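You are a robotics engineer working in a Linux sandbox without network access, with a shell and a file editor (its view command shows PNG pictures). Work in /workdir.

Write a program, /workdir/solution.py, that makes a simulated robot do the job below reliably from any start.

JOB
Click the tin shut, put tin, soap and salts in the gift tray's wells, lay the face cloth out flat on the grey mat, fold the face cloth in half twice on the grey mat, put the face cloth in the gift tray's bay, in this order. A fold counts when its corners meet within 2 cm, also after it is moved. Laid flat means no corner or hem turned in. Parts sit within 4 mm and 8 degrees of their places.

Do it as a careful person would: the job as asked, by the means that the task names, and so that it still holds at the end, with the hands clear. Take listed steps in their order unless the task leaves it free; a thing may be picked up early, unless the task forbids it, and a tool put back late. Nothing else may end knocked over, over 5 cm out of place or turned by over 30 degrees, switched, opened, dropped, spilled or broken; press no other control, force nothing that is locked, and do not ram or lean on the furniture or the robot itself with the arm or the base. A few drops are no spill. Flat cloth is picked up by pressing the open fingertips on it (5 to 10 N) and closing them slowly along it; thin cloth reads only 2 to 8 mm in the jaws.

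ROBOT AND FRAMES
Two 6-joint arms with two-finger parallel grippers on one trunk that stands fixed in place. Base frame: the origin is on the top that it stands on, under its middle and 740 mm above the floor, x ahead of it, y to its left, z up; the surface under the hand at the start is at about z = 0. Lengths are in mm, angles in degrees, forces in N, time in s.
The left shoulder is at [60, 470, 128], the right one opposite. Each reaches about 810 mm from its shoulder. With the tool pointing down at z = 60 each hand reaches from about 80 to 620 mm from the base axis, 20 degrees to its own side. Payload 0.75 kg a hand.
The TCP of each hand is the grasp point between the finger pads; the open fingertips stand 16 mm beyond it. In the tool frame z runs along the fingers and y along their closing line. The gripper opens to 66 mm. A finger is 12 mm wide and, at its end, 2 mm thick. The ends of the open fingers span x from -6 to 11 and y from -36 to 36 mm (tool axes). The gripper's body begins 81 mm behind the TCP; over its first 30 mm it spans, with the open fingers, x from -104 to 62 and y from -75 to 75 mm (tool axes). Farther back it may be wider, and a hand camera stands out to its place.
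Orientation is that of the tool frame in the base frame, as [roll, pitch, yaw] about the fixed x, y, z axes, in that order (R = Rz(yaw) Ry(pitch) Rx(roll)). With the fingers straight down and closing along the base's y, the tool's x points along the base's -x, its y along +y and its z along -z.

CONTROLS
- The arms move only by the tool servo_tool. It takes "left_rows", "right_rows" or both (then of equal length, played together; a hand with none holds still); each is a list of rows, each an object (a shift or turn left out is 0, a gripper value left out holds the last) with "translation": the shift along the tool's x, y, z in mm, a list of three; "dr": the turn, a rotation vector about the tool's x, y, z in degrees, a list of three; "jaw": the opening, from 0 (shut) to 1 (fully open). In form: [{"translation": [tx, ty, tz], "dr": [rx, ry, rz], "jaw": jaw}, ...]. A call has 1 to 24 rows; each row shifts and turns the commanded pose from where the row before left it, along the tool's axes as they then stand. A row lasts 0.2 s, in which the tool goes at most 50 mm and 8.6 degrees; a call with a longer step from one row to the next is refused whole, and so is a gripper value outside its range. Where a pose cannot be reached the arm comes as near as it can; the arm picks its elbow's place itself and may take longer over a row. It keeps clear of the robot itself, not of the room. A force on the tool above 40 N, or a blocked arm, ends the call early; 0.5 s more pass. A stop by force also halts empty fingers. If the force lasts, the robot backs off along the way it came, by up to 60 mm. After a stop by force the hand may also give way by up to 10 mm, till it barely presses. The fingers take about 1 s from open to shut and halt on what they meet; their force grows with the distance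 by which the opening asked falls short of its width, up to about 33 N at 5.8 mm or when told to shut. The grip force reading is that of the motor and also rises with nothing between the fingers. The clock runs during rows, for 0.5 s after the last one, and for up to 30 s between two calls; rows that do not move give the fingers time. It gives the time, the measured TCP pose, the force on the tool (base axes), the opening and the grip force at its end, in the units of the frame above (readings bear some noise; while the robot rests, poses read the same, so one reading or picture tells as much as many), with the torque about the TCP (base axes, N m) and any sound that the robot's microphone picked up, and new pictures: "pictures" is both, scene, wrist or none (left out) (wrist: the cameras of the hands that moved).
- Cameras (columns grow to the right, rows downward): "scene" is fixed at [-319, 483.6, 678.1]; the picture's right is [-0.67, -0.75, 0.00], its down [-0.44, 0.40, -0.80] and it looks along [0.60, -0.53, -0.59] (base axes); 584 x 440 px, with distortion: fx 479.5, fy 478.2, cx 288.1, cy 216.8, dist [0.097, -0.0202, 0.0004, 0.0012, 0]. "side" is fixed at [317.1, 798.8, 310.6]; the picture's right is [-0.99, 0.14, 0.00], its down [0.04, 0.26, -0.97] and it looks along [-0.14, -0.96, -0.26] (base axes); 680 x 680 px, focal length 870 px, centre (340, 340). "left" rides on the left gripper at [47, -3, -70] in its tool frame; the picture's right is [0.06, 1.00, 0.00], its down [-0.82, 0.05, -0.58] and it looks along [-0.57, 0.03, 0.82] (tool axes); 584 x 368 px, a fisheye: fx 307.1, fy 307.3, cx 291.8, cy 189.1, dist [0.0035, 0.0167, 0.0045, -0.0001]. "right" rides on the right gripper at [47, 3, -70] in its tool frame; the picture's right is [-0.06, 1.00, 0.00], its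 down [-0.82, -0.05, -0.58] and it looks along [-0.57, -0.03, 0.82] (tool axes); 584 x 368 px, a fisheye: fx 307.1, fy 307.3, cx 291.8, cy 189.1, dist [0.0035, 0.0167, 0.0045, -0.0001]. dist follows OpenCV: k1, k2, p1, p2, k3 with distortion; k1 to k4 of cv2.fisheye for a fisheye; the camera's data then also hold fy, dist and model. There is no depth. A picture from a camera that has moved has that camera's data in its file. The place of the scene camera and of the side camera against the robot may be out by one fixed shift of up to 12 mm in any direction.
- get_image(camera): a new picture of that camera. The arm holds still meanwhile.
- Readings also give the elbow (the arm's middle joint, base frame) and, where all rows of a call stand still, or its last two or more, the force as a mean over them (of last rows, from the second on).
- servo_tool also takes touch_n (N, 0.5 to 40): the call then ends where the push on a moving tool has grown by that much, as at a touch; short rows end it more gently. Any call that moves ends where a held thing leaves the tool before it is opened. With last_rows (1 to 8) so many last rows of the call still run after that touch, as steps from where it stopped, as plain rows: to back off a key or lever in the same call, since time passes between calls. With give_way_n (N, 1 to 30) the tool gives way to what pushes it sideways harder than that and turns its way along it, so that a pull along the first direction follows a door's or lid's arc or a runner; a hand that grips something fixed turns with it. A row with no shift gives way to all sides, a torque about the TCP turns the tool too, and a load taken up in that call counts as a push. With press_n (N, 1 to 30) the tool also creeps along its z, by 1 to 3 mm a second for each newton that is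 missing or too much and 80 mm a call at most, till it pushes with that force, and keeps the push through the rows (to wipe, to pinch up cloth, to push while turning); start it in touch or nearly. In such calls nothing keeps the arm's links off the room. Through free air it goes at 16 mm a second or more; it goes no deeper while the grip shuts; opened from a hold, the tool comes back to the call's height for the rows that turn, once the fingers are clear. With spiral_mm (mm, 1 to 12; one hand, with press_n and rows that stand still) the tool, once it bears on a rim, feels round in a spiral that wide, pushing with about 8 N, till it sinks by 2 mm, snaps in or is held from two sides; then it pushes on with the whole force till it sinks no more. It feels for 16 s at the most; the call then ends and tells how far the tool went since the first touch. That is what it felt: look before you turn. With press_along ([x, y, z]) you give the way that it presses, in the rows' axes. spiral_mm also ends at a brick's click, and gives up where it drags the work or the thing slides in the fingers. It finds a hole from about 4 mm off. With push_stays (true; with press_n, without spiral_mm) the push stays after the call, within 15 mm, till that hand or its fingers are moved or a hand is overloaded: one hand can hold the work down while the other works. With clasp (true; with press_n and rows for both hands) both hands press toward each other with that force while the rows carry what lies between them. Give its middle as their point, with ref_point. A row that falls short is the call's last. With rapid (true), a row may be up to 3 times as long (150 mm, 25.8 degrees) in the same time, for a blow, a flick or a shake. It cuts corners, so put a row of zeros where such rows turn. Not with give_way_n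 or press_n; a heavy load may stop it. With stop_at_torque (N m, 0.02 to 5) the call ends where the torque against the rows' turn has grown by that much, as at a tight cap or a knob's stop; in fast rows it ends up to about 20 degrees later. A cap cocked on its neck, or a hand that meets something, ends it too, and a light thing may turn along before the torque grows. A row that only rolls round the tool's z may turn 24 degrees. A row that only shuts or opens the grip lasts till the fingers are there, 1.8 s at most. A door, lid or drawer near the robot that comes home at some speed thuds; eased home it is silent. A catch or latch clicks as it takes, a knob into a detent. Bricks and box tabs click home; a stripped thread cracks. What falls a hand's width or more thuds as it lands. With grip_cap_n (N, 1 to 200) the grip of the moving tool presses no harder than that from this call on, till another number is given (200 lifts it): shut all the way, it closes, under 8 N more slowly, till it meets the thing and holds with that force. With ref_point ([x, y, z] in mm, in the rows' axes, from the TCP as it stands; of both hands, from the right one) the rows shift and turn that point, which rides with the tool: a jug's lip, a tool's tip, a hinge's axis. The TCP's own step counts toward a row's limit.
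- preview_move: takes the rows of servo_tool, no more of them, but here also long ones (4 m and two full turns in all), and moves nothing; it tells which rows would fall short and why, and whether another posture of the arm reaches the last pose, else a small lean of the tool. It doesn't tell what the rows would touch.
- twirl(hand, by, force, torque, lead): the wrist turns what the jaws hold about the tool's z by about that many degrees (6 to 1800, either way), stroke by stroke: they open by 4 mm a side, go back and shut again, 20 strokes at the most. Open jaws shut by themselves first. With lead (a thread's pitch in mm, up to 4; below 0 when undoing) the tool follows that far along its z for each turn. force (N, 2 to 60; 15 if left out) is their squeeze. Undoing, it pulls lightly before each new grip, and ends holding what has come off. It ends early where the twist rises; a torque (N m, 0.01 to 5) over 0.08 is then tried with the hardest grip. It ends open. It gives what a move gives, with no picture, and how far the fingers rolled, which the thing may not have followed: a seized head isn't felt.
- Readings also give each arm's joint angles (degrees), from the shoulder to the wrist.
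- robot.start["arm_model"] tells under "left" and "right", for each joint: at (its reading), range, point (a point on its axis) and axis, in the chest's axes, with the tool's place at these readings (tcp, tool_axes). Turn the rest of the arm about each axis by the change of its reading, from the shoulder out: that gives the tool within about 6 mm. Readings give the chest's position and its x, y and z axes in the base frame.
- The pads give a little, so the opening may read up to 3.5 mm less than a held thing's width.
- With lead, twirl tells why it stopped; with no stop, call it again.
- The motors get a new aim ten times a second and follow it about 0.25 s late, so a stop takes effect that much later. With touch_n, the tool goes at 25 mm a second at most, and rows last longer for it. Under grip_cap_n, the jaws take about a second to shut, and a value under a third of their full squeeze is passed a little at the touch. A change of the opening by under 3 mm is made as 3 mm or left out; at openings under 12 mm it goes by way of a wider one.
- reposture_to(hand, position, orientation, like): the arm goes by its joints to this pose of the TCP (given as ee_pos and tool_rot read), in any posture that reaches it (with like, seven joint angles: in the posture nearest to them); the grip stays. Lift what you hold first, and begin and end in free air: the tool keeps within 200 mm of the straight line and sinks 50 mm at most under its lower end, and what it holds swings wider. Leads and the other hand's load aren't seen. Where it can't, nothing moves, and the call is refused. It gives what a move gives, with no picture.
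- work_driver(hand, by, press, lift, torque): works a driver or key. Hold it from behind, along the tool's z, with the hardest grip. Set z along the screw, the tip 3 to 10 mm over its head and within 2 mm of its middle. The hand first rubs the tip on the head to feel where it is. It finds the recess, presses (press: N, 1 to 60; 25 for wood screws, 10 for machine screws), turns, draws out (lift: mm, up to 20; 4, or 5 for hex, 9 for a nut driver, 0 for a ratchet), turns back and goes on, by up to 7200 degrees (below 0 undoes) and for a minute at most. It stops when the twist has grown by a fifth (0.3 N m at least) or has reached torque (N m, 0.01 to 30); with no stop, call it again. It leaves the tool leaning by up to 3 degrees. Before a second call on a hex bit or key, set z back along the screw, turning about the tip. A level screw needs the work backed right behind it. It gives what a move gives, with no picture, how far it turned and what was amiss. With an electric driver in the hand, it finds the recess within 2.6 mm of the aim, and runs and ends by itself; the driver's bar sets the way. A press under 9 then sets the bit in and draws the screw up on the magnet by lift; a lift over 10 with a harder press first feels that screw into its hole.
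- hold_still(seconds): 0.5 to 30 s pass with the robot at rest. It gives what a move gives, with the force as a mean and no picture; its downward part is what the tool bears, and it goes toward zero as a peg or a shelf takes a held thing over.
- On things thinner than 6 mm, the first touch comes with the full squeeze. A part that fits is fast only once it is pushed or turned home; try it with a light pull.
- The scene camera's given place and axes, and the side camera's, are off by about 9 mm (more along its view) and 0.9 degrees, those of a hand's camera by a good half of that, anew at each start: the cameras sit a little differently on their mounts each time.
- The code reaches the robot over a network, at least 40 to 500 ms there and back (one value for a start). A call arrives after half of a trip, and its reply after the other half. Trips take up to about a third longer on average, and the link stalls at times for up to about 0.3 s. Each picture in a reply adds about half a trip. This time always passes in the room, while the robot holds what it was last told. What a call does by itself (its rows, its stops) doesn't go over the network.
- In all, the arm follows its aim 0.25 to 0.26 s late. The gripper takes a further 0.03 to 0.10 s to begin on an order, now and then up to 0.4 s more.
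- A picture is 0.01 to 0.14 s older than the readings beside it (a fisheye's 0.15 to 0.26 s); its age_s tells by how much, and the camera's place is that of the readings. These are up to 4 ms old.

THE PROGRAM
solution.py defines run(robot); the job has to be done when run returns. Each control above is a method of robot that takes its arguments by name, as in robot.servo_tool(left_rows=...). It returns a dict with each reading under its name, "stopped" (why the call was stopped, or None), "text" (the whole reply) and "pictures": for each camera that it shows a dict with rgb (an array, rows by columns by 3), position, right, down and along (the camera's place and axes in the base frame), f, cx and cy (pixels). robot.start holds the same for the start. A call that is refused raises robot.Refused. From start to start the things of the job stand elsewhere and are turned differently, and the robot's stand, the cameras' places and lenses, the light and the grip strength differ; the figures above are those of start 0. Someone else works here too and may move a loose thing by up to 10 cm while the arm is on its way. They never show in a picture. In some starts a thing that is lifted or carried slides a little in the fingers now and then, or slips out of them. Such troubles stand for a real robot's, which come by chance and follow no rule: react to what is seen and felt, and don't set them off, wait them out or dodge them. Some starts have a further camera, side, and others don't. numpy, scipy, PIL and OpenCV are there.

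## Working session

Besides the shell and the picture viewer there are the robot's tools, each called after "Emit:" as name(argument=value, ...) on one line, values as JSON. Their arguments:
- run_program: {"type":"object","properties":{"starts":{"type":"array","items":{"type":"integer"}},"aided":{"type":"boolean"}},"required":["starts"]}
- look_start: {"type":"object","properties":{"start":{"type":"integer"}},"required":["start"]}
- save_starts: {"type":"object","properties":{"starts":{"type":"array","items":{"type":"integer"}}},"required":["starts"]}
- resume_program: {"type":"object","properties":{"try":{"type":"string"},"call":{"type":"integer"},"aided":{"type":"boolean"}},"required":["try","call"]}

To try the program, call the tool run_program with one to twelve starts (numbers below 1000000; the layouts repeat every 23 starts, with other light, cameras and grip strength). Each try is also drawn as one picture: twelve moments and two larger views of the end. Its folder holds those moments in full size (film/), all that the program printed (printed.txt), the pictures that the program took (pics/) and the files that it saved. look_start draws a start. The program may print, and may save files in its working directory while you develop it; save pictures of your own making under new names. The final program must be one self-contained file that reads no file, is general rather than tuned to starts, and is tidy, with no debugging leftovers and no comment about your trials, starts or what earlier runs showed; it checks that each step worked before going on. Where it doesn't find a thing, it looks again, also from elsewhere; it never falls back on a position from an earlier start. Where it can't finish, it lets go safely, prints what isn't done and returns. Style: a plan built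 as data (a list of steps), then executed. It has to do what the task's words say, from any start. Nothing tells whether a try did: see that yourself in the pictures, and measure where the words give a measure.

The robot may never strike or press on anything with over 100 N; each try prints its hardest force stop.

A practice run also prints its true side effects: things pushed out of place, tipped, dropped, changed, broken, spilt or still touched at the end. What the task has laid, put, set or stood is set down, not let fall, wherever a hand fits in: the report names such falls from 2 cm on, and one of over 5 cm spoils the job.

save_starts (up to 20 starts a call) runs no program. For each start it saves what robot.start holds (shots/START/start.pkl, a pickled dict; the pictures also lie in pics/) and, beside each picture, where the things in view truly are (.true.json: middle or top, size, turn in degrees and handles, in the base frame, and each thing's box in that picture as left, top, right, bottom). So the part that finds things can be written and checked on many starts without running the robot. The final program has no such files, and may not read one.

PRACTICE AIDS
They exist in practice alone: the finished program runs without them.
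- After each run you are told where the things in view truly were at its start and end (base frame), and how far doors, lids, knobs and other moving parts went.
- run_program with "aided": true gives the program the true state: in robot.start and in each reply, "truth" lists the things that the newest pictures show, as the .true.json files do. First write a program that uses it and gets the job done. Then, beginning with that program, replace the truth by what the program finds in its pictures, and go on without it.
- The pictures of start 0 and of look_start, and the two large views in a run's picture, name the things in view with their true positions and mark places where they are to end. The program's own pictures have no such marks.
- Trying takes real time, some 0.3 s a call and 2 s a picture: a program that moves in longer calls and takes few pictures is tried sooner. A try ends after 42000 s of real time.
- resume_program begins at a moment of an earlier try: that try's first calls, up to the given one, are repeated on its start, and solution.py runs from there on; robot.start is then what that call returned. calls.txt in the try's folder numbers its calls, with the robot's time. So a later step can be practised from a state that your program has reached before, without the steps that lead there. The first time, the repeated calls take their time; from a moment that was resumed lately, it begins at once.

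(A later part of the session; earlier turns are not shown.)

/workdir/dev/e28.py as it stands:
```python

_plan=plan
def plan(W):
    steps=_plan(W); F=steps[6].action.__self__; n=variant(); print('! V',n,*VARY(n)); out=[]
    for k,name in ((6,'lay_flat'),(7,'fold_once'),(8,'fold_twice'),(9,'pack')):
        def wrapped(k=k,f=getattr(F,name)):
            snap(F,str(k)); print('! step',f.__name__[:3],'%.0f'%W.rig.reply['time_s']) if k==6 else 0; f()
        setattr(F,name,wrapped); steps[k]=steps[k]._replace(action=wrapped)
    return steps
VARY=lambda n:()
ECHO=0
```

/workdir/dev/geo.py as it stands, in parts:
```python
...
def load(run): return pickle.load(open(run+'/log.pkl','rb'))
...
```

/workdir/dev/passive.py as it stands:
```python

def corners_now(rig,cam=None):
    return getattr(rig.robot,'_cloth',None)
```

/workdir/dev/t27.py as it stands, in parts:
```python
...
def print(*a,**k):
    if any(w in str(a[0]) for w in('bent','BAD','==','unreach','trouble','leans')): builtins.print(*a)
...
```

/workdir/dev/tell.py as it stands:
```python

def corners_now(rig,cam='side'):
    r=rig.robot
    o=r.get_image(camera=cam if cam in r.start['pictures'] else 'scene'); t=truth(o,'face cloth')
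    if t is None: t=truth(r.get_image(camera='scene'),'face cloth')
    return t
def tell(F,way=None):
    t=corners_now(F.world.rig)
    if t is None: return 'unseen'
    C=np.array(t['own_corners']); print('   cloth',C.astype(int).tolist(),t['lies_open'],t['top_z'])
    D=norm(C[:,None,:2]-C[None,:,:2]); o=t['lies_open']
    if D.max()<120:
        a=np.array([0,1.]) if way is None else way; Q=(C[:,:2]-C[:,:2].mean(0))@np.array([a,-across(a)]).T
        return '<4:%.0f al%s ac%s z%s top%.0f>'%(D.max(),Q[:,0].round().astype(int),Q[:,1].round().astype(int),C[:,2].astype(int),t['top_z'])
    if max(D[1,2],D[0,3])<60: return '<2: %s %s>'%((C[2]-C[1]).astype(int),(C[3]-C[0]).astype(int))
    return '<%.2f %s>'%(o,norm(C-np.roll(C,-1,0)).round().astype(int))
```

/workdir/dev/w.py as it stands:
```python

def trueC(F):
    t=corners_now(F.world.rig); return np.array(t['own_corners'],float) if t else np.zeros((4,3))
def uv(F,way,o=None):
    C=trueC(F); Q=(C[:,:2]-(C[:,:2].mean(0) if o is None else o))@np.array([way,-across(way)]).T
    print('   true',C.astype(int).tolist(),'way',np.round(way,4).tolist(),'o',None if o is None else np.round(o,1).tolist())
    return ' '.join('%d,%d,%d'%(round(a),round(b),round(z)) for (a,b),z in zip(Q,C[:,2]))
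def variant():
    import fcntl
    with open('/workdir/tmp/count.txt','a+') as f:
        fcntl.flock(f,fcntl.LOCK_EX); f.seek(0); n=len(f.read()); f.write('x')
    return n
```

```bash
cd /workdir; cat src/h_hands.py
```

```text
# ---------------------------------------------------------------- cloth moves

class Hem:
    """One hand's part in a fold. It takes the hem `inset` from a corner, one finger beyond the hem, and turns it
    over till that corner lies `bias` off the lying one. Both come with their neighbours along their hems."""

    DEPTH, GAP, DRAG, RISE, LEAN, OPEN = 46.0, 60.0, 25.0, 85.0, 45, 40.0
    FLAP, EDGE, SKIM = {1: (0.2, 53.0), 2: (0.15, 39.0)}, {1: 3.0, 2: 15.0}, 3.0

    def __init__(self, arm, corners, lying, inset, layers, bias=(0.0, 0.0), twist=0.0, length=CLOTH_SIDE):
        self.arm, self.inset, self.layers, self.bias, self.length = arm, inset, layers, bias, length
        self.corner, self.along = corners[0], unit(corners[1] - corners[0])
        self.lying, self.lying_along = lying[0], unit(lying[1] - lying[0])
        self.side = np.sign(across(self.along) @ (self.lying - self.corner))
        self.way = across(self.along) * self.side
        self.twist = twist + wrap(bearing(self.lying_along) - bearing(self.along))
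        self.tilt = self.end_tilt = self.lean = 0.0
        self.taut = None

    def upright(self):
        point = self.corner + self.along * self.inset + self.way * (self.DEPTH - self.GAP / 2)
        yaw = bearing(self.along if self.layers == 1 else -self.along)
        return stance(point, 0, self.arm.facing(point, yaw), self.along * self.tilt)

    def grip(self, height=0.0):
        """The pose for the pinch, leaning so that one finger meets the cloth as the other meets the mat."""
        back = -self.along * height * math.tan(math.radians(self.tilt))
        return swung(shifted(self.upright(), back, height), self.way * (2 + 2.5 * self.layers))

    def drawn(self, draw):
        return shifted(self.upright(), -self.way * draw, LAYER * self.layers + 6)

    def follow(self, corner):
        """Take the lying corner where it is seen. A strip that one hand draws has swung about that hand."""
        if self.layers > 1:
            swing = (self.lying - corner) @ self.along / ((corner - self.taut[:2]) @ self.way)
            self.twist += self.side * math.degrees(swing)
        self.lying = corner

    def end(self):
        """Where to let go. The flap in the jaws grows with what the taut cloth lacks of its length."""
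        flap = np.polyval(self.FLAP[self.layers], self.length - (self.lying - self.taut[:2]) @ self.way)
        along = heading(bearing(self.along) + self.twist)
        point = self.lying + self.bias + along * self.inset - across(along) * self.side * flap
        height = LAYER * (self.layers + 1) + self.OPEN / 2 * math.sin(math.radians(self.lean))
        return stance(point, height, self.taut[3] + self.twist, along * self.end_tilt)

    def arc(self, tenths):
        """Poses along the way over. At the top the fingers keep out of the camera's line to the lying corner;
        then they come to lean so that the flap falls forward."""
        end, aside = self.end(), -self.along * (4 + self.end_tilt / 2) * (self.layers > 1)
        return [swung(self.taut + (end - self.taut) * (1 - math.cos(angle)) / 2
                      + np.r_[0, 0, self.RISE, 0, aside] * math.sin(angle),
                      -self.way * self.lean * np.clip(angle - math.pi / 2, 0, 1))
                for angle in np.multiply(tenths, math.pi / 10)]

    def release(self):
        """The poses by which the open fingers draw out from under the flap."""
        end = self.arc([10])[0]
        out = end - np.r_[50 * tool_frame(end)[:3, 2], 0, 0, 0]
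        return [out, swung(shifted(out, up=30), self.way * self.lean)]

    def wipe(self):
        """The poses by which shut fingertips sweep over the flap, just above it, to push out what stands in a ridge."""
        along, end = heading(bearing(self.along) + self.twist), self.end()
        point = self.lying + self.bias + along * 25
        return [np.r_[point - across(along) * self.side * back, 2 * LAYER * self.layers + up, end[3:]]
                for back, up in ((85, 35), (85, self.SKIM + 5), (80, self.SKIM), (10, self.SKIM), (10, 40))]

    def trial(self, changes):
        other = copy.copy(self)
        vars(other).update(changes)
        return other

    def first_poses(self, draw):
        return [shifted(self.drawn(draw), up=35), self.drawn(draw), self.grip(), self.grip(60)]

    def last_poses(self):
        return self.release() + self.arc((10, 9, 8, 6, 4, 2)) + self.wipe()[::3] * (self.layers > 1)

    def after(self, draw):
        """The hem as it should be after that draw."""
        return self.trial({"taut": self.drawn(draw), "lying": self.lying - self.way * (draw + self.DRAG)})


class Hands:
    """The ways of looking at, sliding, pinching and laying cloth."""

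    VIEWS = ((470, 150, -20), (520, -150, -20), (520, 90, -20), (540, -90, -20), (540, 0, -20))
    STARTS = [{"tilt": tilt} for tilt in sorted(range(-36, 37, 4), key=abs)]
    ENDS = [{"lean": lean, "end_tilt": tilt}
            for lean in range(Hem.LEAN, -1, -5) for tilt in sorted(range(-24, 25, 4), key=abs)]

    def __init__(self, world):
        self.world, self.rig = world, world.rig
        self.left, self.right = world.arms

    def glance(self, arm, point, distance, twist, tilt, height):
        """The cloth in two pictures from one pose, the fingers open and shut, each filling in the other."""
        self.world.park(self.left if arm is self.right else self.right)
        camera = self.world.look(arm, point, distance, twist, tilt, 25)
        if camera is None:
            return None
        self.rig.stay([arm], 6, jaw=0, pictures="wrist")
        shut = self.world.camera(arm)
        darker = cv2.GaussianBlur(brightness(camera.rgb) - brightness(shut.rgb), (0, 0), 1.5) > 30
        hidden = ndimage.binary_dilation(ndimage.binary_opening(darker, iterations=2), iterations=4)
        shut.rgb = np.where(hidden[..., None], camera.rgb, shut.rgb)
        return ClothView(shut, height)

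    def view(self, arm, point, height=CLOTH_HEIGHT, scale=1.0):
        """The most complete view that can be had of the cloth near a point; None if it does not show."""
        best = None
        for distance, twist, tilt in self.VIEWS:
            view = self.glance(arm, point, distance * scale, twist, tilt, height)
            if view is None or view.area < 3000:
                if best is None and view is not None:
                    return None
                continue
            print("   view", view.middle, "area %.2f" % (view.area / CLOTH_SIDE ** 2), "open %.2f" % view.open.mean())  # DEBUG
            best = view if best is None or view.open.mean() > best.open.mean() else best
            if view.whole:
                break
            point = view.middle
        return best

    def fits(self, arm, pose, room=20):
        return self.world.headroom(pose) > 0.3 * room and self.world.can_stand(arm, pose, room)

    def leaned(self, arm, pose, axis=None, most=45):
        """The pose with the least added lean that suits the arm, along `axis` if given; None if there is none."""
        ways = [heading(arm.outward(pose) + more) for more in (0, 45, -45, 90, -90, 135, -135, 180)]
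        for lean in range(0, most + 1, 3):
            for way in (ways if axis is None else [axis, -axis])[:None if lean else 1]:
                candidate = pose + np.r_[0, 0, 0, 0, way * lean]
                if self.fits(arm, candidate):
                    return candidate
        return None

    def reach(self, arm, pose, axis=None):
        found = self.leaned(arm, pose, axis)
        if found is None:
            print("! unreachable", arm.side, pose)  # DEBUG
            raise Trouble("the face cloth is out of the " + arm.side + " hand's reach")
        return found

    def come_down(self, poses, gap, height):
        """Bring the fingertips from above to `height` over their poses."""
        if len(poses) == 1:
            self.world.park(self.left if self.right in poses else self.right)
        return all(self.world.travel(arm, self.reach(arm, shifted(pose, up=60)), jaw=gap, rest=0)
                   for arm, pose in sorted(poses.items(), key=lambda item: item[0] is self.left)) and all(
            self.rig.move({arm: [shifted(pose, up=up)] for arm, pose in poses.items()}, speed=70, rest=0)
            for up in (height + 8, height))

    def rise(self, arms):
        paths = {}
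        for arm in arms:
            above = shifted(arm.goal, up=50)
            suited = self.leaned(arm, above) if self.fits(arm, arm.goal) else None
            paths[arm] = [above if suited is None else suited]
        self.rig.move(paths, speed=120, rest=0)

    def slide(self, strokes, force=4.0, height=9):
        """Press shut fingertips on the cloth and draw it along; `strokes` gives each arm's line of points."""
        for apart in (8, 16, 24, 32):
            paths = {}
            for arm, points in strokes.items():
                side = 1 if arm is self.right else -1
                poses = [stance(point, 0, 90 * side, (-6, apart * side)) if len(strokes) > 1
                         else stance(point, 0, arm.outward(np.mean(points, 0))) for point in points]
                paths[arm] = np.array([self.reach(arm, pose) for pose in poses])
            if len(paths) == 1 or min(room_between(*poses) for poses in zip(*paths.values())) > 15:
                break
        else:
            raise Trouble("the hands have no room side by side")
        if self.come_down({arm: path[0] for arm, path in paths.items()}, 0, height):
            run = np.r_[0, np.cumsum(np.max([norm(np.diff(path[:, :2], axis=0)) for path in paths.values()], 0) + 1)]
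            marks = np.r_[np.linspace(0, run[-1], int(np.clip(run[-1] / 18, 3, 16)) + 1)[1:], run[-1]]
            self.rig.play({arm: [None] * 7 + [shifted(np.array([np.interp(mark, run, values) for values in path.T]),
                                                      up=height) for mark in marks]
                           for arm, path in paths.items()}, press_n=force)
        self.rise(strokes)

    def pinch(self, grips, height, force, gap):
        """Press the open fingertips down from `height` over their poses and close them slowly."""
        down = np.mean([-tool_frame(pose)[2, :3] for pose in grips.values()], 0)
        if all(self.rig.move({arm: [shifted(pose, up=up)] for arm, pose in grips.items()}, speed=70, rest=0)
               for up in (height + 9, height)):
            for still in (7, 3, 3):
                gaps = {arm: min(arm.gap, gap) * np.r_[np.ones(still), 2 / 3, 1 / 3, 0] for arm in grips}
                if self.rig.stay(grips, still + 4, jaw=gaps, press_n=force, press_along=unit(down).tolist()):
                    break
        if not self.holds(grips):
            raise Trouble("the face cloth was not caught")

    def holds(self, arms):
        return all(2.5 < arm.gap < 30 and arm.grip > 2 for arm in arms)

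    def carry(self, paths, speed, **options):
        arrived = self.rig.move(paths, speed=speed, **options)
        if not self.holds(paths):
            raise Trouble("the face cloth slipped from the fingers")
        if not arrived:
            raise Trouble("the hand was held up on its way with the face cloth")

    def suit(self, hems, options, poses):
        """Give each hem one of the earliest options whose poses suit its arm and keep the hands apart."""
        fitting = []
        for hem in hems:
            trials = ((rank, option, poses(hem.trial(option))) for rank, option in enumerate(options))
            suited = (trial for trial in trials if all(self.fits(hem.arm, pose) for pose in trial[2]))
            fitting.append(list(islice(suited, 6)))
        for choice in sorted(product(*fitting), key=lambda choice: sum(rank ** 2 for rank, _, _ in choice)):
            if len(hems) == 1 or min(map(room_between, choice[0][2], choice[1][2])) > 35:
                for hem, (_, option, _) in zip(hems, choice):
                    vars(hem).update(option)
                return True
        return False

    def lay_out_moves(self, hems, draw):
        """Tilt the hands as little, and lean them at the end as far, as may be; the draw, cut short if need be."""
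        for draw in np.r_[np.arange(draw, 10, -12), 10]:
            if (self.suit(hems, self.STARTS, lambda hem: hem.first_poses(draw))
                    and self.suit(hems, self.ENDS, lambda hem: hem.after(draw).last_poses())):
                return draw
        raise Trouble("there is no room to fold the face cloth")

    def close_view(self, arm, height):
        """The cloth in the newest picture, from close by; what is dark beyond and between the fingertips is shadow."""
        camera = self.world.camera(arm)
        tips = camera.pixels(carry(arm.true_tool(), TIP + np.outer([-1, 1], [0, arm.gap / 2, 0])))
        rows, columns = np.indices(camera.rgb.shape[:2])
        between = np.abs(columns - tips[:, 0].mean()) < np.ptp(tips[:, 0]) / 2 - 15
        return ClothView(camera, height, between | (rows < tips[:, 1].min() - 20))

    def sight_corner(self, hem, corner, legs):
        found = self.close_view(hem.arm, Hem.EDGE[hem.layers]).corner_near(corner, legs)
        print("!  corner", None if found is None else (found - corner).round(1))  # DEBUG
        return found

    def aim(self, hems):
        """From the top of the arc, see where the lying corners are; a cloth that has swung round lands askew."""
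        seen = [self.sight_corner(hem, hem.lying, (hem.lying_along * 90, -hem.way * 70)) for hem in hems]
        if all(corner is not None for corner in seen):
            swing = (seen[0] - hems[0].lying - seen[-1] + hems[-1].lying) @ hems[0].way
            for hem in hems:
                hem.bias = hem.bias - hems[0].along * 0.36 * np.clip(swing, -14, 14)
        for hem, corner in zip(hems, seen):
            if corner is not None:
                hem.follow(corner)
        if not all(self.fits(hem.arm, pose, 8) for hem in hems for pose in hem.last_poses()):
            self.suit(hems, self.ENDS, Hem.last_poses)
            print("!  resuit", [(h.lean, h.end_tilt) for h in hems])  # DEBUG

    def turn_over(self, hems, draw):
        """Pinch the hems, draw the cloth taut, carry them over onto the lying corners and let the flaps fall."""
        rig, arms, thickness = self.rig, [hem.arm for hem in hems], LAYER * hems[0].layers
        draw = self.lay_out_moves(hems, draw)
        print("!  plan", round(draw), [(h.tilt, h.lean, h.end_tilt) for h in hems], uv(self, hems[0].way, hems[0].lying))  # DEBUG
        if self.left not in arms:
            self.world.park(self.left)
        for hem in hems[::-1]:
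            self.world.travel(hem.arm, hem.grip(60), jaw=Hem.GAP, rest=0)
        rig.move({hem.arm: [hem.grip(45)] for hem in hems}, speed=70, rest=2, pictures="wrist")
        for hem in hems:
            hem.corner = self.sight_corner(hem, hem.corner, (hem.along * 90, hem.way * 60))
            if hem.corner is None:
                raise Trouble("the face cloth is not where it was")
        self.pinch({hem.arm: hem.grip() for hem in hems}, thickness + 3, 6, Hem.GAP)
        print("!  took", [arm.gap for arm in arms], [(hem.arm.pose() - hem.grip())[:3].round() for hem in hems], uv(self, hems[0].way, hems[0].lying))  # DEBUG
        closer = (hems[-1].grip() - hems[0].grip() - arms[-1].pose() + arms[0].pose())[:2] @ hems[0].along
        for hem in hems:
            hem.inset += closer / 2
        self.carry({hem.arm: [hem.drawn(3), hem.drawn(draw)] for hem in hems}, 70)
        for hem in hems:
            hem.taut = np.r_[hem.arm.pose()[:3], hem.arm.goal[3:]]
            hem.lying = hem.lying - hem.way * (draw + Hem.DRAG)
        print("!  taut", [hem.taut[:3].round(1) for hem in hems], uv(self, hems[0].way, hems[0].lying))  # DEBUG
        self.carry({hem.arm: hem.arc(range(1, 6)) for hem in hems}, 90, rest=2, pictures="wrist")
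        self.aim(hems)
        print("!  apex", ["%.1f" % (hem.length - (hem.lying - hem.taut[:2]) @ hem.way) for hem in hems], uv(self, hems[0].way, hems[0].lying))  # DEBUG
        self.carry({hem.arm: hem.arc(range(6, 10)) for hem in hems}, 80, rest=0)
        self.carry({hem.arm: hem.arc([10]) for hem in hems}, 60)
        print("!  down", [(arm.pose() - arm.goal)[:3].round() for arm in arms], uv(self, hems[0].way, hems[0].lying))  # DEBUG
        rig.stay(arms, 3, jaw=Hem.OPEN)
        print("!  open", uv(self, hems[0].way, hems[0].lying))  # DEBUG
        rig.move({hem.arm: hem.release() for hem in hems}, speed=70, rest=2, pictures="wrist")
        print("!  done", uv(self, hems[0].way, hems[0].lying), tell(self, hems[0].way))  # DEBUG

    def wipe(self, hem):
        poses = hem.wipe()
        self.rig.go(hem.arm, *poses[:2], speed=80, jaw=0)
        self.rig.go(hem.arm, *poses[2:4], speed=50)
        self.rig.go(hem.arm, poses[4], speed=80, rest=4, jaw=FULL_GAP, pictures="wrist")
        print("!  wiped", uv(self, hem.way, hem.lying), tell(self, hem.way))  # DEBUG
```

```bash
cd /workdir; cat src/i_folder.py
```

```text
# ---------------------------------------------------------------- laying out, folding and packing the cloth

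class Folder:
    """The steps with the face cloth."""

    SKEW, OVER_RIGHT, OVER_LEFT, ASIDE = 7.4, 5.0, -3.0, -1.9
    NEAR_X, LEFT_Y = 150.0, -44.0
    BITE, PRESS = 19, 13
    LIFTING = ((2, 40), (0, 97), (-20, 159), (-45, 212))
    LAYING = ((133, 204), (133, 146), (119, 115), (80, 75), (40, 35), (14, 9), (0, 0))

    def __init__(self, world, packer):
        self.world, self.packer, self.hands = world, packer, Hands(world)
        self.left, self.right = world.arms
        self.goal = self.view = None
        self.folds = 0

    # ------------------------------------------------------------ room on the mat

    def tray_edge(self):
        """How far to the right the tray reaches."""
        return carry(self.world.tray, raised(box_corners((0, 0), TRAY_SIZE), 0))[:, 1].min()

    def make_room(self):
        """Choose the cloth's place on the mat, and slide the tray off it if need be."""
        mat, slack = self.world.mat[:2, 3], (np.array(MAT_SIZE) - CLOTH_SIDE) / 2 - 14
        beside = self.tray_edge() - CLOTH_SIDE / 2 - 18
        self.goal = np.clip([215, beside if -186 < beside < -150 else -150], mat - slack, mat + slack)
        lack = self.goal[1] - beside
        if lack > 3:
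            self.packer.slide_tray(self.world.tray[:2, 3] + [0, lack + 25])

    # ------------------------------------------------------------ seeing

    def find(self, point=None, height=CLOTH_HEIGHT, scale=1.0, first=None):
        """Look at the cloth where it is expected, else all over the table."""
        spots = [(self.right, self.goal + offset) for offset in ([80, -280], [0, 0], [220, -100], [120, -450])]
        spots += [(self.left, self.world.tray[:2, 3]), (self.left, np.array([400.0, 150.0]))]
        for arm, spot in ([] if point is None else [(first or self.right, point)]) + spots:
            self.view = self.hands.view(arm, spot, height, scale)
            if self.view is not None:
                return self.view
            scale = 1.0
        raise Trouble("the face cloth could not be found")

    def lies_flat(self):
        sheet = self.view.sheet
        print("!  sheet %.2f" % (self.view.area / CLOTH_SIDE ** 2), sheet.sides.round(), "%.1f" % sheet.misfit, self.view.whole, tell(self))  # DEBUG
        return self.view.open.mean() > 0.93 and sheet.misfit < 13 and np.abs(sheet.sides - CLOTH_SIDE).max() < 12

    def lies_as_strip(self):
        strip = self.view.sheet
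        print("!  strip", strip.sides.round(), "%.1f" % strip.misfit)  # DEBUG
        return strip.misfit < 24 and 115 < strip.size[0] < 165 and 260 < strip.size[1] < 310

    def lies_as_square(self):
        square = self.view.sheet
        print("!  square", square.sides.round(), "%.1f" % square.misfit)  # DEBUG
        return square.misfit < 28 and 110 < square.size.min() and square.size.max() < 170

    def lies_in_bay(self):
        outline = carry(inverse(self.world.tray), raised(self.view.outline, 0))
        return np.percentile(outside_box(outline, BAY_CENTRE, BAY_SIZE), 95) < 6

    def next_action(self):
        """Look at the cloth afresh and tell which action its state calls for."""
        self.find(None if self.view is None else self.view.middle, LAYER * 2 ** self.folds - 3)
        if self.folds == 2 and self.lies_in_bay():
            return self.packer.put_tray_back
        if outside_box(carry(inverse(self.world.tray), raised(self.view.middle, 0)), (0, 0), TRAY_SIZE) < 0:
            raise Trouble("the face cloth lies across the gift tray")
        if self.folds and self.lies_as_square():
            self.folds = 2
            return self.pack
        if self.folds and self.lies_as_strip():
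            return self.fold_twice
        return self.lay_flat

    def clean_corners(self):
        corners = [corner for corner in self.view.corners() if corner.flaw < 6]
        print("   corners", [(c.point.round(), round(c.inward), round(float(c.flaw), 1)) for c in corners])  # DEBUG
        return corners

    def left_reaches(self, corner):
        return self.hands.leaned(self.left, stance(corner.inside(24), 0, -90), most=30) is not None

    def overhang(self, sheet):
        return outside_box(carry(inverse(self.world.mat), raised(sheet.corners, 0)), (0, 0), MAT_SIZE).max()

    # ------------------------------------------------------------ laying out

    def draw_out(self):
        """Draw the heap by its best corner to the far left of the mat."""
        end = np.array([425.0, min(max(self.goal[1] + 115, -25), self.tray_edge() - 30)])
        corners = self.clean_corners()
        if corners:
            start = min(corners, key=lambda corner: corner.flaw + norm(corner.point - end) / 40).inside(22)
        else:
            start = self.view.front(unit(end - self.view.middle), 18)
        self.hands.slide({self.right: (start, end)})
        self.find(end + unit(start - end) * 150)

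    def swing_round(self):
        """Draw the corner that is to lie near and left toward its place, which frees the corner next to it."""
        end = np.array([190.0, self.goal[1] + 115])
        start = min(self.clean_corners(), key=lambda corner: norm(corner.point - end)).inside(22)
        print("!  swing", start.round(), end.round())  # DEBUG
        self.hands.slide({self.right: (start, end)})
        self.find(self.goal + [60, -20])

    def near_hem(self):
        """Two neighbouring corners, left and right, by which both hands can draw the cloth to its place."""
        pairs = [(a, b) for a, b in product(self.clean_corners(), repeat=2)
                 if 200 < norm(a.point - b.point) < 295 and 62 < bearing(a.point - b.point) < 150
                 and (self.view.middle - a.point) @ across(b.point - a.point) > 0 and self.left_reaches(a)]
        return min(pairs, default=None,
                   key=lambda pair: pair[0].flaw + pair[1].flaw + abs(bearing(pair[0].point - pair[1].point) - 90) / 3)

    def spread(self, hem):
        """Draw the hem taut and square to the mat, then toward the robot."""
        starts = [corner.inside(24) for corner in hem]
        ends = np.array([102.0, self.goal[1]]) + [[0, 133], [0, -128]]
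        x = max(min(start[0] for start in starts) - 10, ends[0][0])
        self.hands.slide({arm: (start, np.array([x, end[1]]), end)
                          for arm, start, end in zip((self.left, self.right), starts, ends)})
        self.find(self.goal)

    def free_run(self, start, way, most):
        """How far a fingertip can draw the cloth that way before it nears the tray, the robot or the wall."""
        for length in range(0, int(most), 5):
            point = start + way * (length + 5)
            if (point[0] > 530 and way[0] > 0 or point[0] < (110 if point[1] > -130 else 40) and way[0] < 0
                    or point[1] > self.tray_edge() - 28 and way[1] > 0 or point[1] < -580 and way[1] < 0
                    or not 175 < norm(point - self.right.base) < 660):
                return length
        return most

    def draw(self, way, length):
        start = self.view.front(way, 18)
        shift = way * self.free_run(start, way, length)
        print("!  draw", start.round(), shift.round())  # DEBUG
        self.hands.slide({self.right: (start, start + shift)})
        self.find(self.view.middle + shift)

    def move_by(self, shift):
        """Draw the flat cloth by a shift, or by as much of it as there is room for."""
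        def gain(way):
            wanted = max(shift @ way, 0)
            return wanted ** 2 - (wanted - min(self.free_run(self.view.front(way, 18), way, wanted), wanted)) ** 2

        way = max((heading(bearing(shift) + more) for more in sorted(range(-60, 61, 15), key=abs)), key=gain)
        self.draw(way, shift @ way + 8)

    def unroll(self):
        """Draw the cloth away from what is turned under, which rolls out behind it."""
        square = self.view.full_square()
        rim = np.vstack([line_edge(a, b, 10)[:, :2] for a, b in zip(square, np.roll(square, -1, 0))] + [square])
        lack = np.maximum(outside_polygon(rim, self.view.outline), 0.1)
        way = -unit(lack ** 2 @ (rim - square.mean(0)))
        length = 2 * lack.max() + 90
        short = length - self.free_run(self.view.front(way, 18), way, length)
        if short > 30:
            self.draw(-way, short)
        self.draw(way, length)

    def lay_flat(self):
        self.folds = 0
        self.find()
        for share in (0.8, 0.45, 0.45, 0.35):
            if self.view.area > share * CLOTH_SIDE ** 2:
                return self.smooth()
            self.draw_out()
        raise Trouble("the face cloth would not open")

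    def smooth(self):
        spread = False
        for attempt in range(8):
            if self.lies_flat():
                sheet = self.view.sheet
                shift, askew = self.goal - sheet.middle, abs(bearing(sheet.ahead))
                print("!  place", shift.round(), round(askew), round(self.overhang(sheet)))  # DEBUG
                if askew < 11 and np.all(np.abs(shift) < [32, 22]) and self.overhang(sheet) < 3 * attempt + 2:
                    return
                if askew < 7:
                    self.move_by(shift)
                elif shift[0] < -45 and self.left_reaches(sheet.corner(2)):
                    self.spread((sheet.corner(2), sheet.corner(3)))
                else:
                    self.move_by(shift + [90, 0])
            elif self.near_hem() and not spread:
                self.spread(self.near_hem())
                spread = True
            elif attempt == 0 and self.clean_corners():
                self.swing_round()
            else:
                self.unroll()
        raise Trouble("the face cloth would not lie flat")

    # ------------------------------------------------------------ folding

    def fold_once(self):
        """Turn the far hem over toward the robot, askew by what the second fold will take back."""
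        sheet = self.view.sheet
        far_right, far_left, near_left, near_right = sheet.corners
        side = unit(near_left - near_right)
        way, twist = across(side), math.degrees((self.OVER_LEFT - self.OVER_RIGHT) / CLOTH_SIDE)
        bias = side * self.SKEW - way * 0.06 * (sheet.middle[1] + 146)
        hems = [Hem(arm, corners, lying, 25, 1, bias + way * over, twist) for arm, corners, lying, over in (
            (self.left, (far_left, far_right), (near_left, near_right), self.OVER_LEFT),
            (self.right, (far_right, far_left), (near_right, near_left), self.OVER_RIGHT))]
        self.hands.turn_over(hems, self.NEAR_X - min(near_left[0], near_right[0]) - Hem.DRAG)
        self.folds = 1
        self.find(hems[0].lying - side * 140 - way * 70, 2 * LAYER - 3, 0.8)
        if not self.lies_as_strip():
            raise Trouble("the first fold's corners do not meet")

    def line_up(self):
        """Draw the strip to the right, where the hand that folds it has room to lean clear of the mast and the tray."""
        strip = self.view.sheet
        left_y = max(self.LEFT_Y, self.world.mat[1, 3] - MAT_SIZE[1] / 2 + 205)
        shift = np.array([0, left_y - strip.corners[1:3, 1].mean()])
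        if shift[1] < -16:
            start = self.view.front(unit(shift), 30)
            self.hands.slide({self.right: (start, start + shift)}, height=2 * LAYER + 3)
            self.find(strip.middle + shift, 2 * LAYER - 3, 0.8)
            print("!  lined", shift.round(), (self.view.middle - strip.middle).round(), tell(self))  # DEBUG
            if not self.lies_as_strip():
                raise Trouble("the first fold has come apart")

    def fold_twice(self):
        """Turn the strip's right end over onto its left end, so that the first fold comes to lie on itself."""
        self.line_up()
        strip = self.view.sheet
        far_right, far_left, near_left, near_right = strip.corners
        aside = self.ASIDE + np.clip(strip.sides[1] - strip.sides[3], -8, 8)
        hem = Hem(self.right, (near_right, far_right), (near_left, far_left), 50, 2, strip.ahead * aside,
                  length=strip.size[1])
        self.hands.turn_over([hem], min(near_left[1] + 70 - self.tray_edge(), near_right[1] + 335, 50))
        self.folds = 2
        self.hands.wipe(hem)
        self.find(hem.lying + (hem.along - hem.way) * 70, 3 * LAYER, 0.65)
        if not self.lies_as_square():
            raise Trouble("the second fold's corners do not meet")

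    # ------------------------------------------------------------ packing

    def corner_grip(self, square):
        """A pose that pinches an open edge beside the four corners, and the way from there into the cloth."""
        corner, arm = square.corners[2], self.left
        legs = unit(square.corners[[1, 3]] - corner)
        for side, tilt, flip in product((1, 0), sorted(range(-28, 29, 4), key=abs), (0, 180)):
            along, inward = legs[side], legs[1 - side]
            point = corner + along * 31 + inward * self.BITE
            pose = swung(stance(point, 0, arm.facing(point, bearing(along) + flip), along * tilt), inward * 13)
            if all(self.hands.fits(arm, shifted(pose, up=up)) for up in (0, 60)):
                return pose, inward
        raise Trouble("the folded face cloth is out of reach")

    def way_into_bay(self, grip, diagonal, middle):
        """A path that lays the hanging cloth along a diagonal of the bay; `middle` is from the grip."""
        tray, choices = self.world.tray, []
        for quarter in range(4):
            spin = bearing(tray[:, 0]) + 45 + 90 * quarter - bearing(diagonal)
            turned = turn([0, 0, spin])[:2, :2]
            point = carry(tray, raised(BAY_CENTRE, 0))[:2] - turned @ middle
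            end = stance(point, BAY_FLOOR + 13, self.left.facing(point, grip[3] + spin), turned @ grip[4:])
            wished = [shifted(end, turned @ diagonal * run, rise) for run, rise in self.LAYING]
            path = [self.hands.leaned(self.left, pose, most=21) for pose in wished]
            if all(pose is not None for pose in path):
                choices.append((abs(end[3] - grip[3]) + 8 * norm(np.subtract(path, wished)[:, 4:]).max(), path))
        if not choices:
            raise Trouble("the bay is out of reach")
        return min(choices, key=lambda choice: choice[0])[1]

    def pack(self):
        """Take the folded cloth by its four corners, so that they stay together, and lay it in the bay."""
        hands, arm, square = self.hands, self.left, self.view.sheet
        self.packer.find_tray()
        corner, diagonal = square.corners[2], unit(square.middle - square.corners[2])
        grip, inward = self.corner_grip(square)
        path = self.way_into_bay(grip, diagonal, square.middle - grip[:2] - inward * 15)
        self.world.park(self.right)
        self.world.travel(arm, shifted(grip, up=60), jaw=FULL_GAP, rest=2, pictures="wrist")
        seen = hands.close_view(arm, 2.5 * LAYER).corner_near(corner, unit(square.corners[[1, 3]] - corner) * 70)
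        print("!  stack", grip.round(), None if seen is None else (seen - corner).round(1), uv(self, across(square.ahead), seen))  # DEBUG
        if seen is None:
            raise Trouble("the folded face cloth is not where it was")
        grip = shifted(grip, seen - corner)
        hands.pinch({arm: grip}, 14, self.PRESS, FULL_GAP)
        print("!  took", arm.gap, (arm.pose() - grip)[:3].round(), tell(self))  # DEBUG
        hands.carry({arm: [hands.reach(arm, shifted(grip, diagonal * run, rise)) for run, rise in self.LIFTING]}, 90)
        print("!  hang", arm.gap, tell(self), path[0].round(), path[-1].round())  # DEBUG
        self.world.travel(arm, path[0], height=212, speed=120)
        hands.carry({arm: path[1:]}, 90)
        print("!  laid", arm.gap, tell(self))  # DEBUG
        hands.rig.stay([arm], 5, jaw=FULL_GAP)
        hands.rise([arm])
        T = turn([0, 0, path[-1][3] - grip[3]])[:2, :2]  # DEBUG
        print("!  free", tell(self, T @ across(square.ahead)))  # DEBUG
        self.find(carry(self.world.tray, raised(BAY_CENTRE, 0))[:2], BAY_FLOOR + 3 * LAYER, 0.65, arm)
        print("!  bay", tell(self, T @ across(square.ahead)), (carry(inverse(self.world.tray), raised(self.view.middle, 0))[:2] - BAY_CENTRE).round())  # DEBUG
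        if not self.lies_in_bay():
            raise Trouble("the face cloth does not lie in the bay")

    def inspect(self):
        if not self.lies_as_square():
            self.find(self.view.middle, BAY_FLOOR + 3 * LAYER, 0.8, self.left)
            if not self.lies_as_square():
                raise Trouble("the face cloth's corners have come apart")
```

```bash
cd /workdir; cat runs/078_start429/printed.txt | head -30; cat runs/078_start429/calls.txt | head; ls runs/078_start429; head -c 3500 runs/078_start429/trace.txt
```

```text
wall 20 s | 
1 1.1 s servo_tool
2 7.6 s servo_tool
3 12.2 s servo_tool
calls.txt
film
film.png
log.pkl
pics
printed.txt
solution.py
trace.txt
! V 6
#1 t1.1 w1 L [289.3  -5.5 170.3] F[0. 0. 1.] g66.1/0 R [ 377.6 -339.9  216.5] F[7. 4. 4.] g66.1/0  left hand out of reach, approached as far as the arm can: row 1 (row 1: the arm is stretched; short by 11.0 mm and 2.0 degrees)
! could not find the gift tray and the grey mat: the gift tray was not found
#2 t7.6 w13 R [ 273.4 -421.6  235. ] F[6. 2. 3.] g66.1/0  
#3 t12.2 w20 L [270.9 425.4 233.4] F[ 5. -2.  1.] g66.1/0  
! not done: find the gift tray and the grey mat; click the tin shut; put the tin in its well; put the soap in its well; put the salts in their well; make room on the mat; lay the face cloth out flat; fold the face cloth in half; fold the face cloth in half again; put the face cloth in the bay; have the gift tray where it stood; have the face cloth still folded
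```

```bash
cd /workdir; cat src/g_packer.py
```

```text
# ---------------------------------------------------------------- handling tin, lid, soap and salts

class Hold:
    """A part in the jaws: its frame in the tool's, and how the camera saw it when it was taken."""

    def __init__(self, part, local, seen):
        self.part, self.local, self.seen = part, local, seen

    def pose(self, foot, yaw):
        """The hand's pose that has the part's foot at this point."""
        pose = stance(foot, foot[2], yaw)
        pose[:3] += foot - (tool_frame(pose) @ self.local)[:3, 3]
        return pose


class Packer:
    """The left hand's work with the small parts."""

    VIEWS = ((270, 60, -5), (270, -60, -5), (330, 150, -15), (330, -130, -15), (400, 0, -25), (400, 120, -30))

    def __init__(self, world):
        self.world, self.rig, self.arm = world, world.rig, world.rig.left
        self.places = {}
        self.seated = set()
        self.tray_seen, self.tray_home = False, None

    # ------------------------------------------------------------ seeing

    def ground(self, point):
        """The height of what a part would stand on at a point; None far from the tray."""
        local = carry(inverse(self.world.tray), raised(point, 0))
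        if outside_box(local, (0, 0), TRAY_SIZE) > 0:
            return 0.0 if norm(local) < 350 and norm(point[:2]) > 65 else None
        return BAY_FLOOR if outside_box(local, BAY_CENTRE, BAY_SIZE) < 0 else TRAY_TOP

    def well(self, part):
        centre, depth = WELLS[part]
        return self.world.tray @ flat_frame(*centre, 0, TRAY_TOP - depth)

    def picture(self, hold=None, search=False):
        """The newest picture; the tray's place is brought up to date from it."""
        camera = self.world.camera(self.arm)
        places = dict(self.places)
        if hold:
            places[hold.part] = self.arm.true_tool() @ hold.local
        hidden = sum(cover(camera, carry(place, part.bulk)) for part, place in places.items()) > 0
        self.tray_seen = self.world.follow_tray(camera, hidden, search)
        self.places.update({part: self.well(part) for part in self.seated})
        return camera

    def spot(self, part, camera, hold=None, least=0.55):
        """Update a part's place from a picture if it shows better than `least`; its score then, else 0."""
        view = PartView(part, camera)
        if hold:
            view.clear &= ~ndimage.binary_dilation(hold.part.colour(camera.rgb) > 0.3, iterations=3)
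        place, score = view.near(self.places[part]) if part in self.places else (None, 0.0)
        if score < 0.8:
            elsewhere = view.search(self.ground)
            place, score = elsewhere if elsewhere[1] > score + 0.12 else (place, score)
        print("   spot", part.name, "%.2f" % score, None if place is None else carry(inverse(self.world.tray), place[:3, 3]))  # DEBUG
        if score <= least:
            return 0.0
        self.places[part] = place
        return score

    def find(self, *parts):
        """Look over the tray, from further places if need be, till all these parts have shown well."""
        scores = dict.fromkeys(parts, 0.55)
        for distance, twist, tilt in self.VIEWS:
            if self.world.look(self.arm, carry(self.world.tray, raised(BAY_CENTRE, 0)), distance, twist, tilt):
                camera = self.picture(search=True)
                for part in {*self.places, *parts} - self.seated if self.tray_seen else ():
                    least = scores.get(part, 0.8)
                    scores[part] = self.spot(part, camera, least=min(least, 0.85)) or least
                if min(scores.values()) >= 0.8:
                    return
        missing = [part.name for part in parts if scores[part] == 0.55]
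        if missing:
            raise Trouble(" and ".join(missing) + " could not be found")

    def in_jaws(self, part, local):
        """Where the newest picture shows the held part in the tool's frame, or None."""
        camera = Camera(self.rig.reply["pictures"][self.arm.side])
        camera.place = self.arm.mount
        seen, score = PartView(part, camera).near(local, rises=True)
        print("   in jaws", "%.2f" % score, seen[:3, 3] - local[:3, 3], self.arm.gap)  # DEBUG
        return seen if score > 0.5 and self.grips(part) else None

    def grips(self, part):
        return self.arm.gap > part.width - 6

    # ------------------------------------------------------------ planning

    def finger_room(self, part, pose, opening):
        """How far the opened fingers stay from the other parts and from the tray's walls."""
        fingers = pose[:2] + np.outer([-1, 1], across(heading(pose[3]))) * (opening / 2 + 3)
        room = [norm(fingers - place[:2, 3]).min() - other.radius - 6 - 0.3 * (place[2, 3] + other.height - pose[2])
                for other, place in self.places.items()
                if other is not part and place[2, 3] + other.height > pose[2] - 3
                and norm(place[:2, 3] - pose[:2]) > 15]
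        if pose[2] < TRAY_TOP + 1.5:
            local = carry(inverse(self.world.tray), raised(fingers, 0))
            walls = np.maximum(-outside_box(local, BAY_CENTRE, BAY_SIZE), outside_box(local, (0, 0), TRAY_SIZE))
            room.append(walls.min() - 7)
        return min(room + [10.0])

    def best_stance(self, part, place, opening, goal=None):
        """The hand's pose for a part at `place` that also suits `goal`; a round part is not turned on the way."""
        goal = place if goal is None else goal
        spin = 0 if part.round else wrap(bearing(goal[:, 1]) - bearing(place[:, 1]), 180)
        over_walls = np.clip(TRAY_TOP + 2 - place[2, 3], part.grip_height, max(part.height - 8, part.grip_height))
        choices = []
        for more in range(0, 360, 15 if part.round else 180):
            yaw = self.arm.facing(place[:2, 3], bearing(place[:, 1]) + more)
            for height in {part.grip_height, over_walls}:
                first, last = (stance(spot[:2, 3], spot[2, 3] + height, yaw + turned)
                               for spot, turned in ((place, 0), (goal, spin)))
                room = min(self.finger_room(part, first, opening), self.finger_room(part, last, part.width + 12))
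                choices.append((abs(yaw + spin / 2 - self.arm.outward(first)) / 60 + height / 4 - room, first, last))
        for _, first, last in sorted(choices, key=lambda choice: choice[0]):
            if self.world.can_stand(self.arm, first, 20) and self.world.can_stand(self.arm, last, 20):
                return first
        if goal is place:
            raise Trouble(part.name + " is out of reach")
        return self.best_stance(part, place, opening)

    def route(self, hold, start, end):
        """A path of poses that keeps the held part and the fingers clear of the other parts."""
        foot = min((tool_frame(pose) @ hold.local)[2, 3] for pose in (start, end))
        tall = [(other, place) for other, place in self.places.items() if place[2, 3] + other.height > foot - 4]
        reach = max(hold.part.radius, hold.part.width / 2 + 12) + 5
        for side in sorted(range(-120, 121, 20), key=abs):
            middle = shifted((start + end) / 2, across(unit(end[:2] - start[:2])) * side)
            if self.world.can_stand(self.arm, middle) and all(
                    distance_to_leg(place[:2, 3], a[:2], b[:2]) > other.radius + reach
                    for other, place in tall for a, b in ((start, middle), (middle, end))):
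                return [start, middle, end]
        rise = max([place[2, 3] + other.height + 8 - foot for other, place in tall] + [0])
        return [shifted(start, up=rise), shifted(end, up=rise), end]

    def free_spot(self, part):
        """The place in the bay that is farthest from its walls and from the other parts."""
        def room(place):
            walls = -outside_box(carry(inverse(self.world.tray), place[:3, 3]), BAY_CENTRE, BAY_SIZE)
            return min([walls] + [norm(other[:2, 3] - place[:2, 3]) - 30
                                  for key, other in self.places.items() if key is not part])
        return max((self.world.tray @ flat_frame(BAY_CENTRE[0] + x, BAY_CENTRE[1] + y, 0, BAY_FLOOR)
                    for x in range(-50, 51, 25) for y in range(-50, 51, 25)), key=room)

    # ------------------------------------------------------------ acting

    def rise(self, jaw=None):
        pose = self.arm.goal
        self.rig.go(self.arm, shifted(pose, up=max(95 - pose[2], 30)), speed=120, jaw=jaw)

    def pick(self, part, goal=None):
        """Take a part after two close looks at it; None if it is not where it was or is not held."""
        arm, opening = self.arm, min(part.width + 20, FULL_GAP)
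        grasp = self.best_stance(part, self.places[part], opening, goal)
        top = self.places[part][2, 3] + part.height
        hover = shifted(grasp, heading(grasp[3]) * (-35 if part is SALTS else 0), max(85, top + 25) - grasp[2])
        self.world.travel(arm, hover, height=95, jaw=FULL_GAP, rest=2, pictures="wrist")
        for close in (False, True):
            before = self.places[part]
            if (not self.spot(part, self.picture(), least=0.4)
                    or norm((self.places[part] - before)[:2, 3]) > (4 if close else 15)):
                self.rise()
                return None
            place = self.places[part]
            grasp[:2] = place[:2, 3]
            if not part.round:
                grasp[3] += wrap(bearing(place[:, 1]) - grasp[3], 180)
            if not close:
                self.rig.go(arm, shifted(grasp, up=top + 9 - grasp[2]), speed=90, rest=2, pictures="wrist")
        self.rig.lower(arm, grasp, (10, 4.5, 0), jaw=opening)
        self.rig.stay([arm], 3, jaw=0, pictures="wrist")
        local = inverse(arm.true_tool()) @ flat_frame(*place[:2, 3], arm.pose()[3] + 90, place[2, 3])
        local[1, 3] = 0
        seen = self.in_jaws(part, local)
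        if seen is None:
            self.let_go(part)
            return None
        del self.places[part]
        return Hold(part, seen if norm((seen - local)[:3, 3]) > 6 else local, seen)

    def let_go(self, part):
        self.rig.stay([self.arm], jaw=min(part.width + 12, FULL_GAP))
        self.rise()

    def bring(self, hold, place, rim, aside=0.0):
        """Carry the held part over `place`, or `aside` of it, a little above `rim`; False if it is lost.
        The tall tube goes higher, as it can slide far down in the jaws."""
        arm, part, now = self.arm, hold.part, self.arm.goal
        yaw = now[3] + (0 if part.round else wrap(bearing(place[:, 1]) - now[3], 180))
        seated = hold.pose(place[:3, 3], yaw)
        if not self.world.can_stand(arm, seated) or self.finger_room(part, seated, part.width + 12) < 0:
            yaw = self.best_stance(part, place, part.width + 12)[3]
        point = place[:2, 3] + heading(yaw) * aside
        tops = [other[2, 3] + key.height - 6 for key, other in self.places.items()
                if aside and norm(other[:2, 3] - point) < key.radius + part.radius + 15]
        end = hold.pose(raised(point, max(rim, TRAY_TOP, *tops) + (26 if part is SALTS else 14)), yaw)
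        start = shifted(now, up=max(end[2] - now[2], 0))
        return self.rig.go(arm, start, *self.route(hold, start, end), speed=90, rest=2, pictures="wrist")

    def slide(self, hold):
        """Allow for what the part has slid in the jaws; how far it slid, or None if it is gone."""
        seen = self.in_jaws(hold.part, hold.seen) if self.arm.side in self.rig.reply["pictures"] else None
        if seen is None:
            return None
        slid = (seen - hold.seen)[:3, 3] * [1, 0, 1]
        if norm(slid) > 1.2:
            hold.local, hold.seen = frame(slid) @ hold.local, seen
        if norm(slid) > 10:
            self.keep_tray_home()
        return norm(slid)

    def feel_in(self, hold, place, rim):
        """Lower the part into a seat, circling lightly on its rim; True if it got down to `place`."""
        arm = self.arm
        yaw = arm.goal[3] + (0 if hold.part.round else wrap(bearing(place[:, 1]) - arm.goal[3], 180))
        mouth, depth = hold.pose(raised(place[:2, 3], rim), yaw), rim - place[2, 3]
        circles = [shifted(mouth, heading(45 * k) * (1.2 + 0.11 * k), -2 - 0.09 * k) for k in range(16)]
        if not (self.rig.lower(arm, mouth, (9.5, 5.5, 2)) and self.rig.play(
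                {arm: [mouth] + [shifted(mouth, up=-2)] * 2 + circles + [shifted(mouth, up=-5)] * 3})):
            return False
        print("   felt", arm.pose() - mouth, arm.force)  # DEBUG
        if arm.pose()[2] > mouth[2] - 2.2:
            return False
        mouth[:2] = (mouth[:2] + arm.pose()[:2]) / 2
        if depth > 14 and not (self.rig.lower(arm, mouth, (-8,)) and arm.force[2] < 6.5
                               and arm.pose()[2] < mouth[2] - 5):
            return False
        print("   half", arm.pose() - mouth, arm.force)  # DEBUG
        self.rig.lower(arm, mouth, (-depth,))
        print("   down", arm.pose() - mouth, arm.force)  # DEBUG
        return arm.pose()[2] < mouth[2] - depth + 2.5

    def set_down(self, hold):
        """Put the held part back on the bay's floor."""
        place = self.free_spot(hold.part)
        if self.bring(hold, place, TRAY_TOP) and self.grips(hold.part):
            self.slide(hold)
            self.rig.lower(self.arm, hold.pose(place[:3, 3], self.arm.goal[3]), (6, -1))
        self.places[hold.part] = place
        self.let_go(hold.part)

    def seat(self, part):
        """The frame that a part is to get to, and the height of the rim round it."""
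        if part is LID:
            tin = self.places[TIN]
            return tin @ frame([0, 0, TIN.height - 6.5]), tin[2, 3] + TIN.height
        return self.well(part), TRAY_TOP

    def deliver(self, part):
        """Carry a part into its seat, which is looked at once more on the way, and let it go."""
        hold = self.pick(part, self.seat(part)[0])
        if hold is None:
            return False
        touched, aside = False, 40 if part is LID else 0
        for _ in range(5):
            place, rim = self.seat(part)
            self.bring(hold, place, rim, aside)
            slid = self.slide(hold)
            if not self.grips(part):
                self.rise(jaw=FULL_GAP)
                return False
            if slid is None or (touched and slid > 2.5):
                break
            camera = self.picture(hold, search=True)
            if not (self.spot(TIN, camera, hold) if part is LID else self.tray_seen):
                if aside:
                    break
                aside = 40
                continue
            if norm((self.seat(part)[0] - place)[:2, 3]) > 10:
                continue
            place, rim = self.seat(part)
            if aside and not (self.bring(hold, place, rim) and self.slide(hold) is not None):
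                continue
            if self.feel_in(hold, place, rim):
                self.let_go(part)
                if part is not LID:
                    self.places[part] = place
                return True
            touched = True
        self.set_down(hold)
        return False

    # ------------------------------------------------------------ the steps

    def press_lid(self):
        """Press the lid home with shut fingers, harder till it snaps."""
        arm, place = self.arm, self.places[SHUT_TIN]
        touch = stance(place[:2, 3], place[2, 3] + SHUT_TIN.height + 2, arm.goal[3])
        self.world.travel(arm, shifted(touch, up=25), jaw=0, rest=4)
        self.rig.lower(arm, touch, (8, 2))
        snaps = self.rig.snaps
        for force in (14, 30):
            if self.rig.snaps == snaps:
                self.rig.stay([arm], 12, press_n=force)
        self.rise()

    def shut_tin(self):
        self.find(TIN, LID, SOAP, SALTS)
        for _ in range(5):
            snaps = self.rig.snaps
            if self.deliver(LID):
                self.places[SHUT_TIN] = self.places.pop(TIN)
                if self.rig.snaps == snaps:
                    self.press_lid()
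                if self.rig.snaps > snaps:
                    return
                self.places[TIN] = self.places.pop(SHUT_TIN)
                self.places[LID] = self.places[TIN] @ frame([0, 0, TIN.height - 4])
                hold = self.pick(LID)
                if hold:
                    self.set_down(hold)
            self.find(TIN, LID)
        raise Trouble("the tin did not click shut")

    def sits_in_well(self, part):
        """Whether a close look shows the part down in its well."""
        for _ in range(2):
            pose = self.best_stance(part, self.well(part), 0)
            self.world.travel(self.arm, stance(pose[:2] - heading(pose[3]) * 30, 100, pose[3]), height=100,
                              jaw=FULL_GAP, rest=2, pictures="wrist")
            before = self.world.tray
            camera = self.picture(search=True)
            if norm((self.world.tray - before)[:2, 3]) < 10:
                break
        place, score = PartView(part.sunk(WELLS[part][1]), camera).near(self.well(part), rises=True)
        off = inverse(self.well(part)) @ place
        print("!  sits", part.name, "%.2f" % score, off[:3, 3], "%.1f" % bearing(off[:, 0]))  # DEBUG
        return score > 0.55 and norm(off[:2, 3]) < 5 and off[2, 3] < 0.65 * WELLS[part][1]

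    def find_tray(self):
        for distance, twist, tilt in self.VIEWS:
            if self.world.look(self.arm, self.world.tray[:2, 3], distance + 40, twist, tilt):
                self.picture(search=True)
                if self.tray_seen:
                    return
        raise Trouble("the gift tray could not be found")

    def wall_grip(self, shift):
        """A pose astride the bay's wall, as nearly in line with the tray's middle and the shift as may be."""
        tray, half = self.world.tray, np.array(TRAY_SIZE) / 2 - 3
        spots = [((side * half[0], y), 90) for side in (-1, 1) for y in range(-115, 11, 25)]
        spots += [((x, -half[1]), 0) for x in range(-75, 76, 25)]
        spots = [(carry(tray, raised(local, 0))[:2], bearing(tray[:, 0]) + yaw) for local, yaw in spots]
        for point, yaw in sorted(spots, key=lambda spot: abs((spot[0] - tray[:2, 3]) @ across(shift))):
            pose = stance(point, BAY_FLOOR + 7, self.arm.facing(point, yaw, 180))
            if all(self.world.can_stand(self.arm, shifted(pose, share * shift), 30) for share in (0, 1)):
                return pose
        raise Trouble("the gift tray's wall is out of reach")

    def keep_tray_home(self):
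        """Note where the tray stood before the hand, or a part that hung low in it, may have shifted it."""
        if self.tray_home is None:
            self.tray_home = self.world.tray[:2, 3]

    def put_tray_back(self):
        if self.tray_home is not None:
            self.slide_tray(self.tray_home)

    def slide_tray(self, point):
        """Slide the tray by its wall till its middle is at that point."""
        self.keep_tray_home()
        for _ in range(4):
            self.find_tray()
            shift = point - self.world.tray[:2, 3]
            print("!  tray off", shift, "%.1f" % bearing(self.world.tray[:, 0]))  # DEBUG
            if norm(shift) < 12:
                return
            pose = self.wall_grip(shift)
            self.world.travel(self.arm, shifted(pose, up=45), jaw=26, rest=3)
            if self.rig.lower(self.arm, pose, (18, 0)):
                self.rig.stay([self.arm], 3, jaw=0)
                if self.arm.gap > 2 and self.rig.go(self.arm, shifted(pose, shift + unit(shift) * 9), speed=50):
                    self.world.places[TRAY] = frame(raised(shift, 0)) @ self.world.tray
                self.rig.stay([self.arm], 2, jaw=24)
            self.rise()
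        raise Trouble("the gift tray would not slide")

    def fill_well(self, part):
        for attempt in range(6):
            if attempt or part not in self.places:
                self.find(part)
            over_well = norm((self.places[part] - self.well(part))[:2, 3]) < 8
            if over_well and self.sits_in_well(part) or self.deliver(part) and self.sits_in_well(part):
                self.seated.add(part)
                return
            print("! again", part.name)  # DEBUG
        raise Trouble(part.name + " did not go into the well")
```

```bash
cd /workdir; cat dev/pbuild.sh; ls shots | tr '\n' ' '; python3 - <<'E'
import pickle
L=pickle.load(open('runs/078_start429/log.pkl','rb'))
print(type(L), len(L))
for x in L[:2]:
    print(type(x))
    if isinstance(x,dict):
        for k,v in x.items():
            print(k, str(v)[:600])
    else:
        for y in x: print(str(y)[:1500])
E
```

```text
#!/bin/bash
# aided build that only listens to the truth (no extra calls): same timing as the final program
cd /workdir; : > tmp/count.txt; dev/build.sh dev/tell.py dev/passive.py dev/w.py dev/snap.py src/z_plan.py dev/e28.py "$@"
0 1 10 11 12 13 14 15 16 17 18 19 2 3 4 5 6 7 8 9 <class 'dict'> 3Traceback (most recent call last):
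  File "<stdin>", line 4, in <module>
KeyError: slice(None, 2, None)
```

Emit:
save_starts(starts=[429])

```text
shots/429: start.pkl, pics/000_scene.true.json, pics/000_right.true.json, pics/000_left.true.json, pics/000_side.true.json
```

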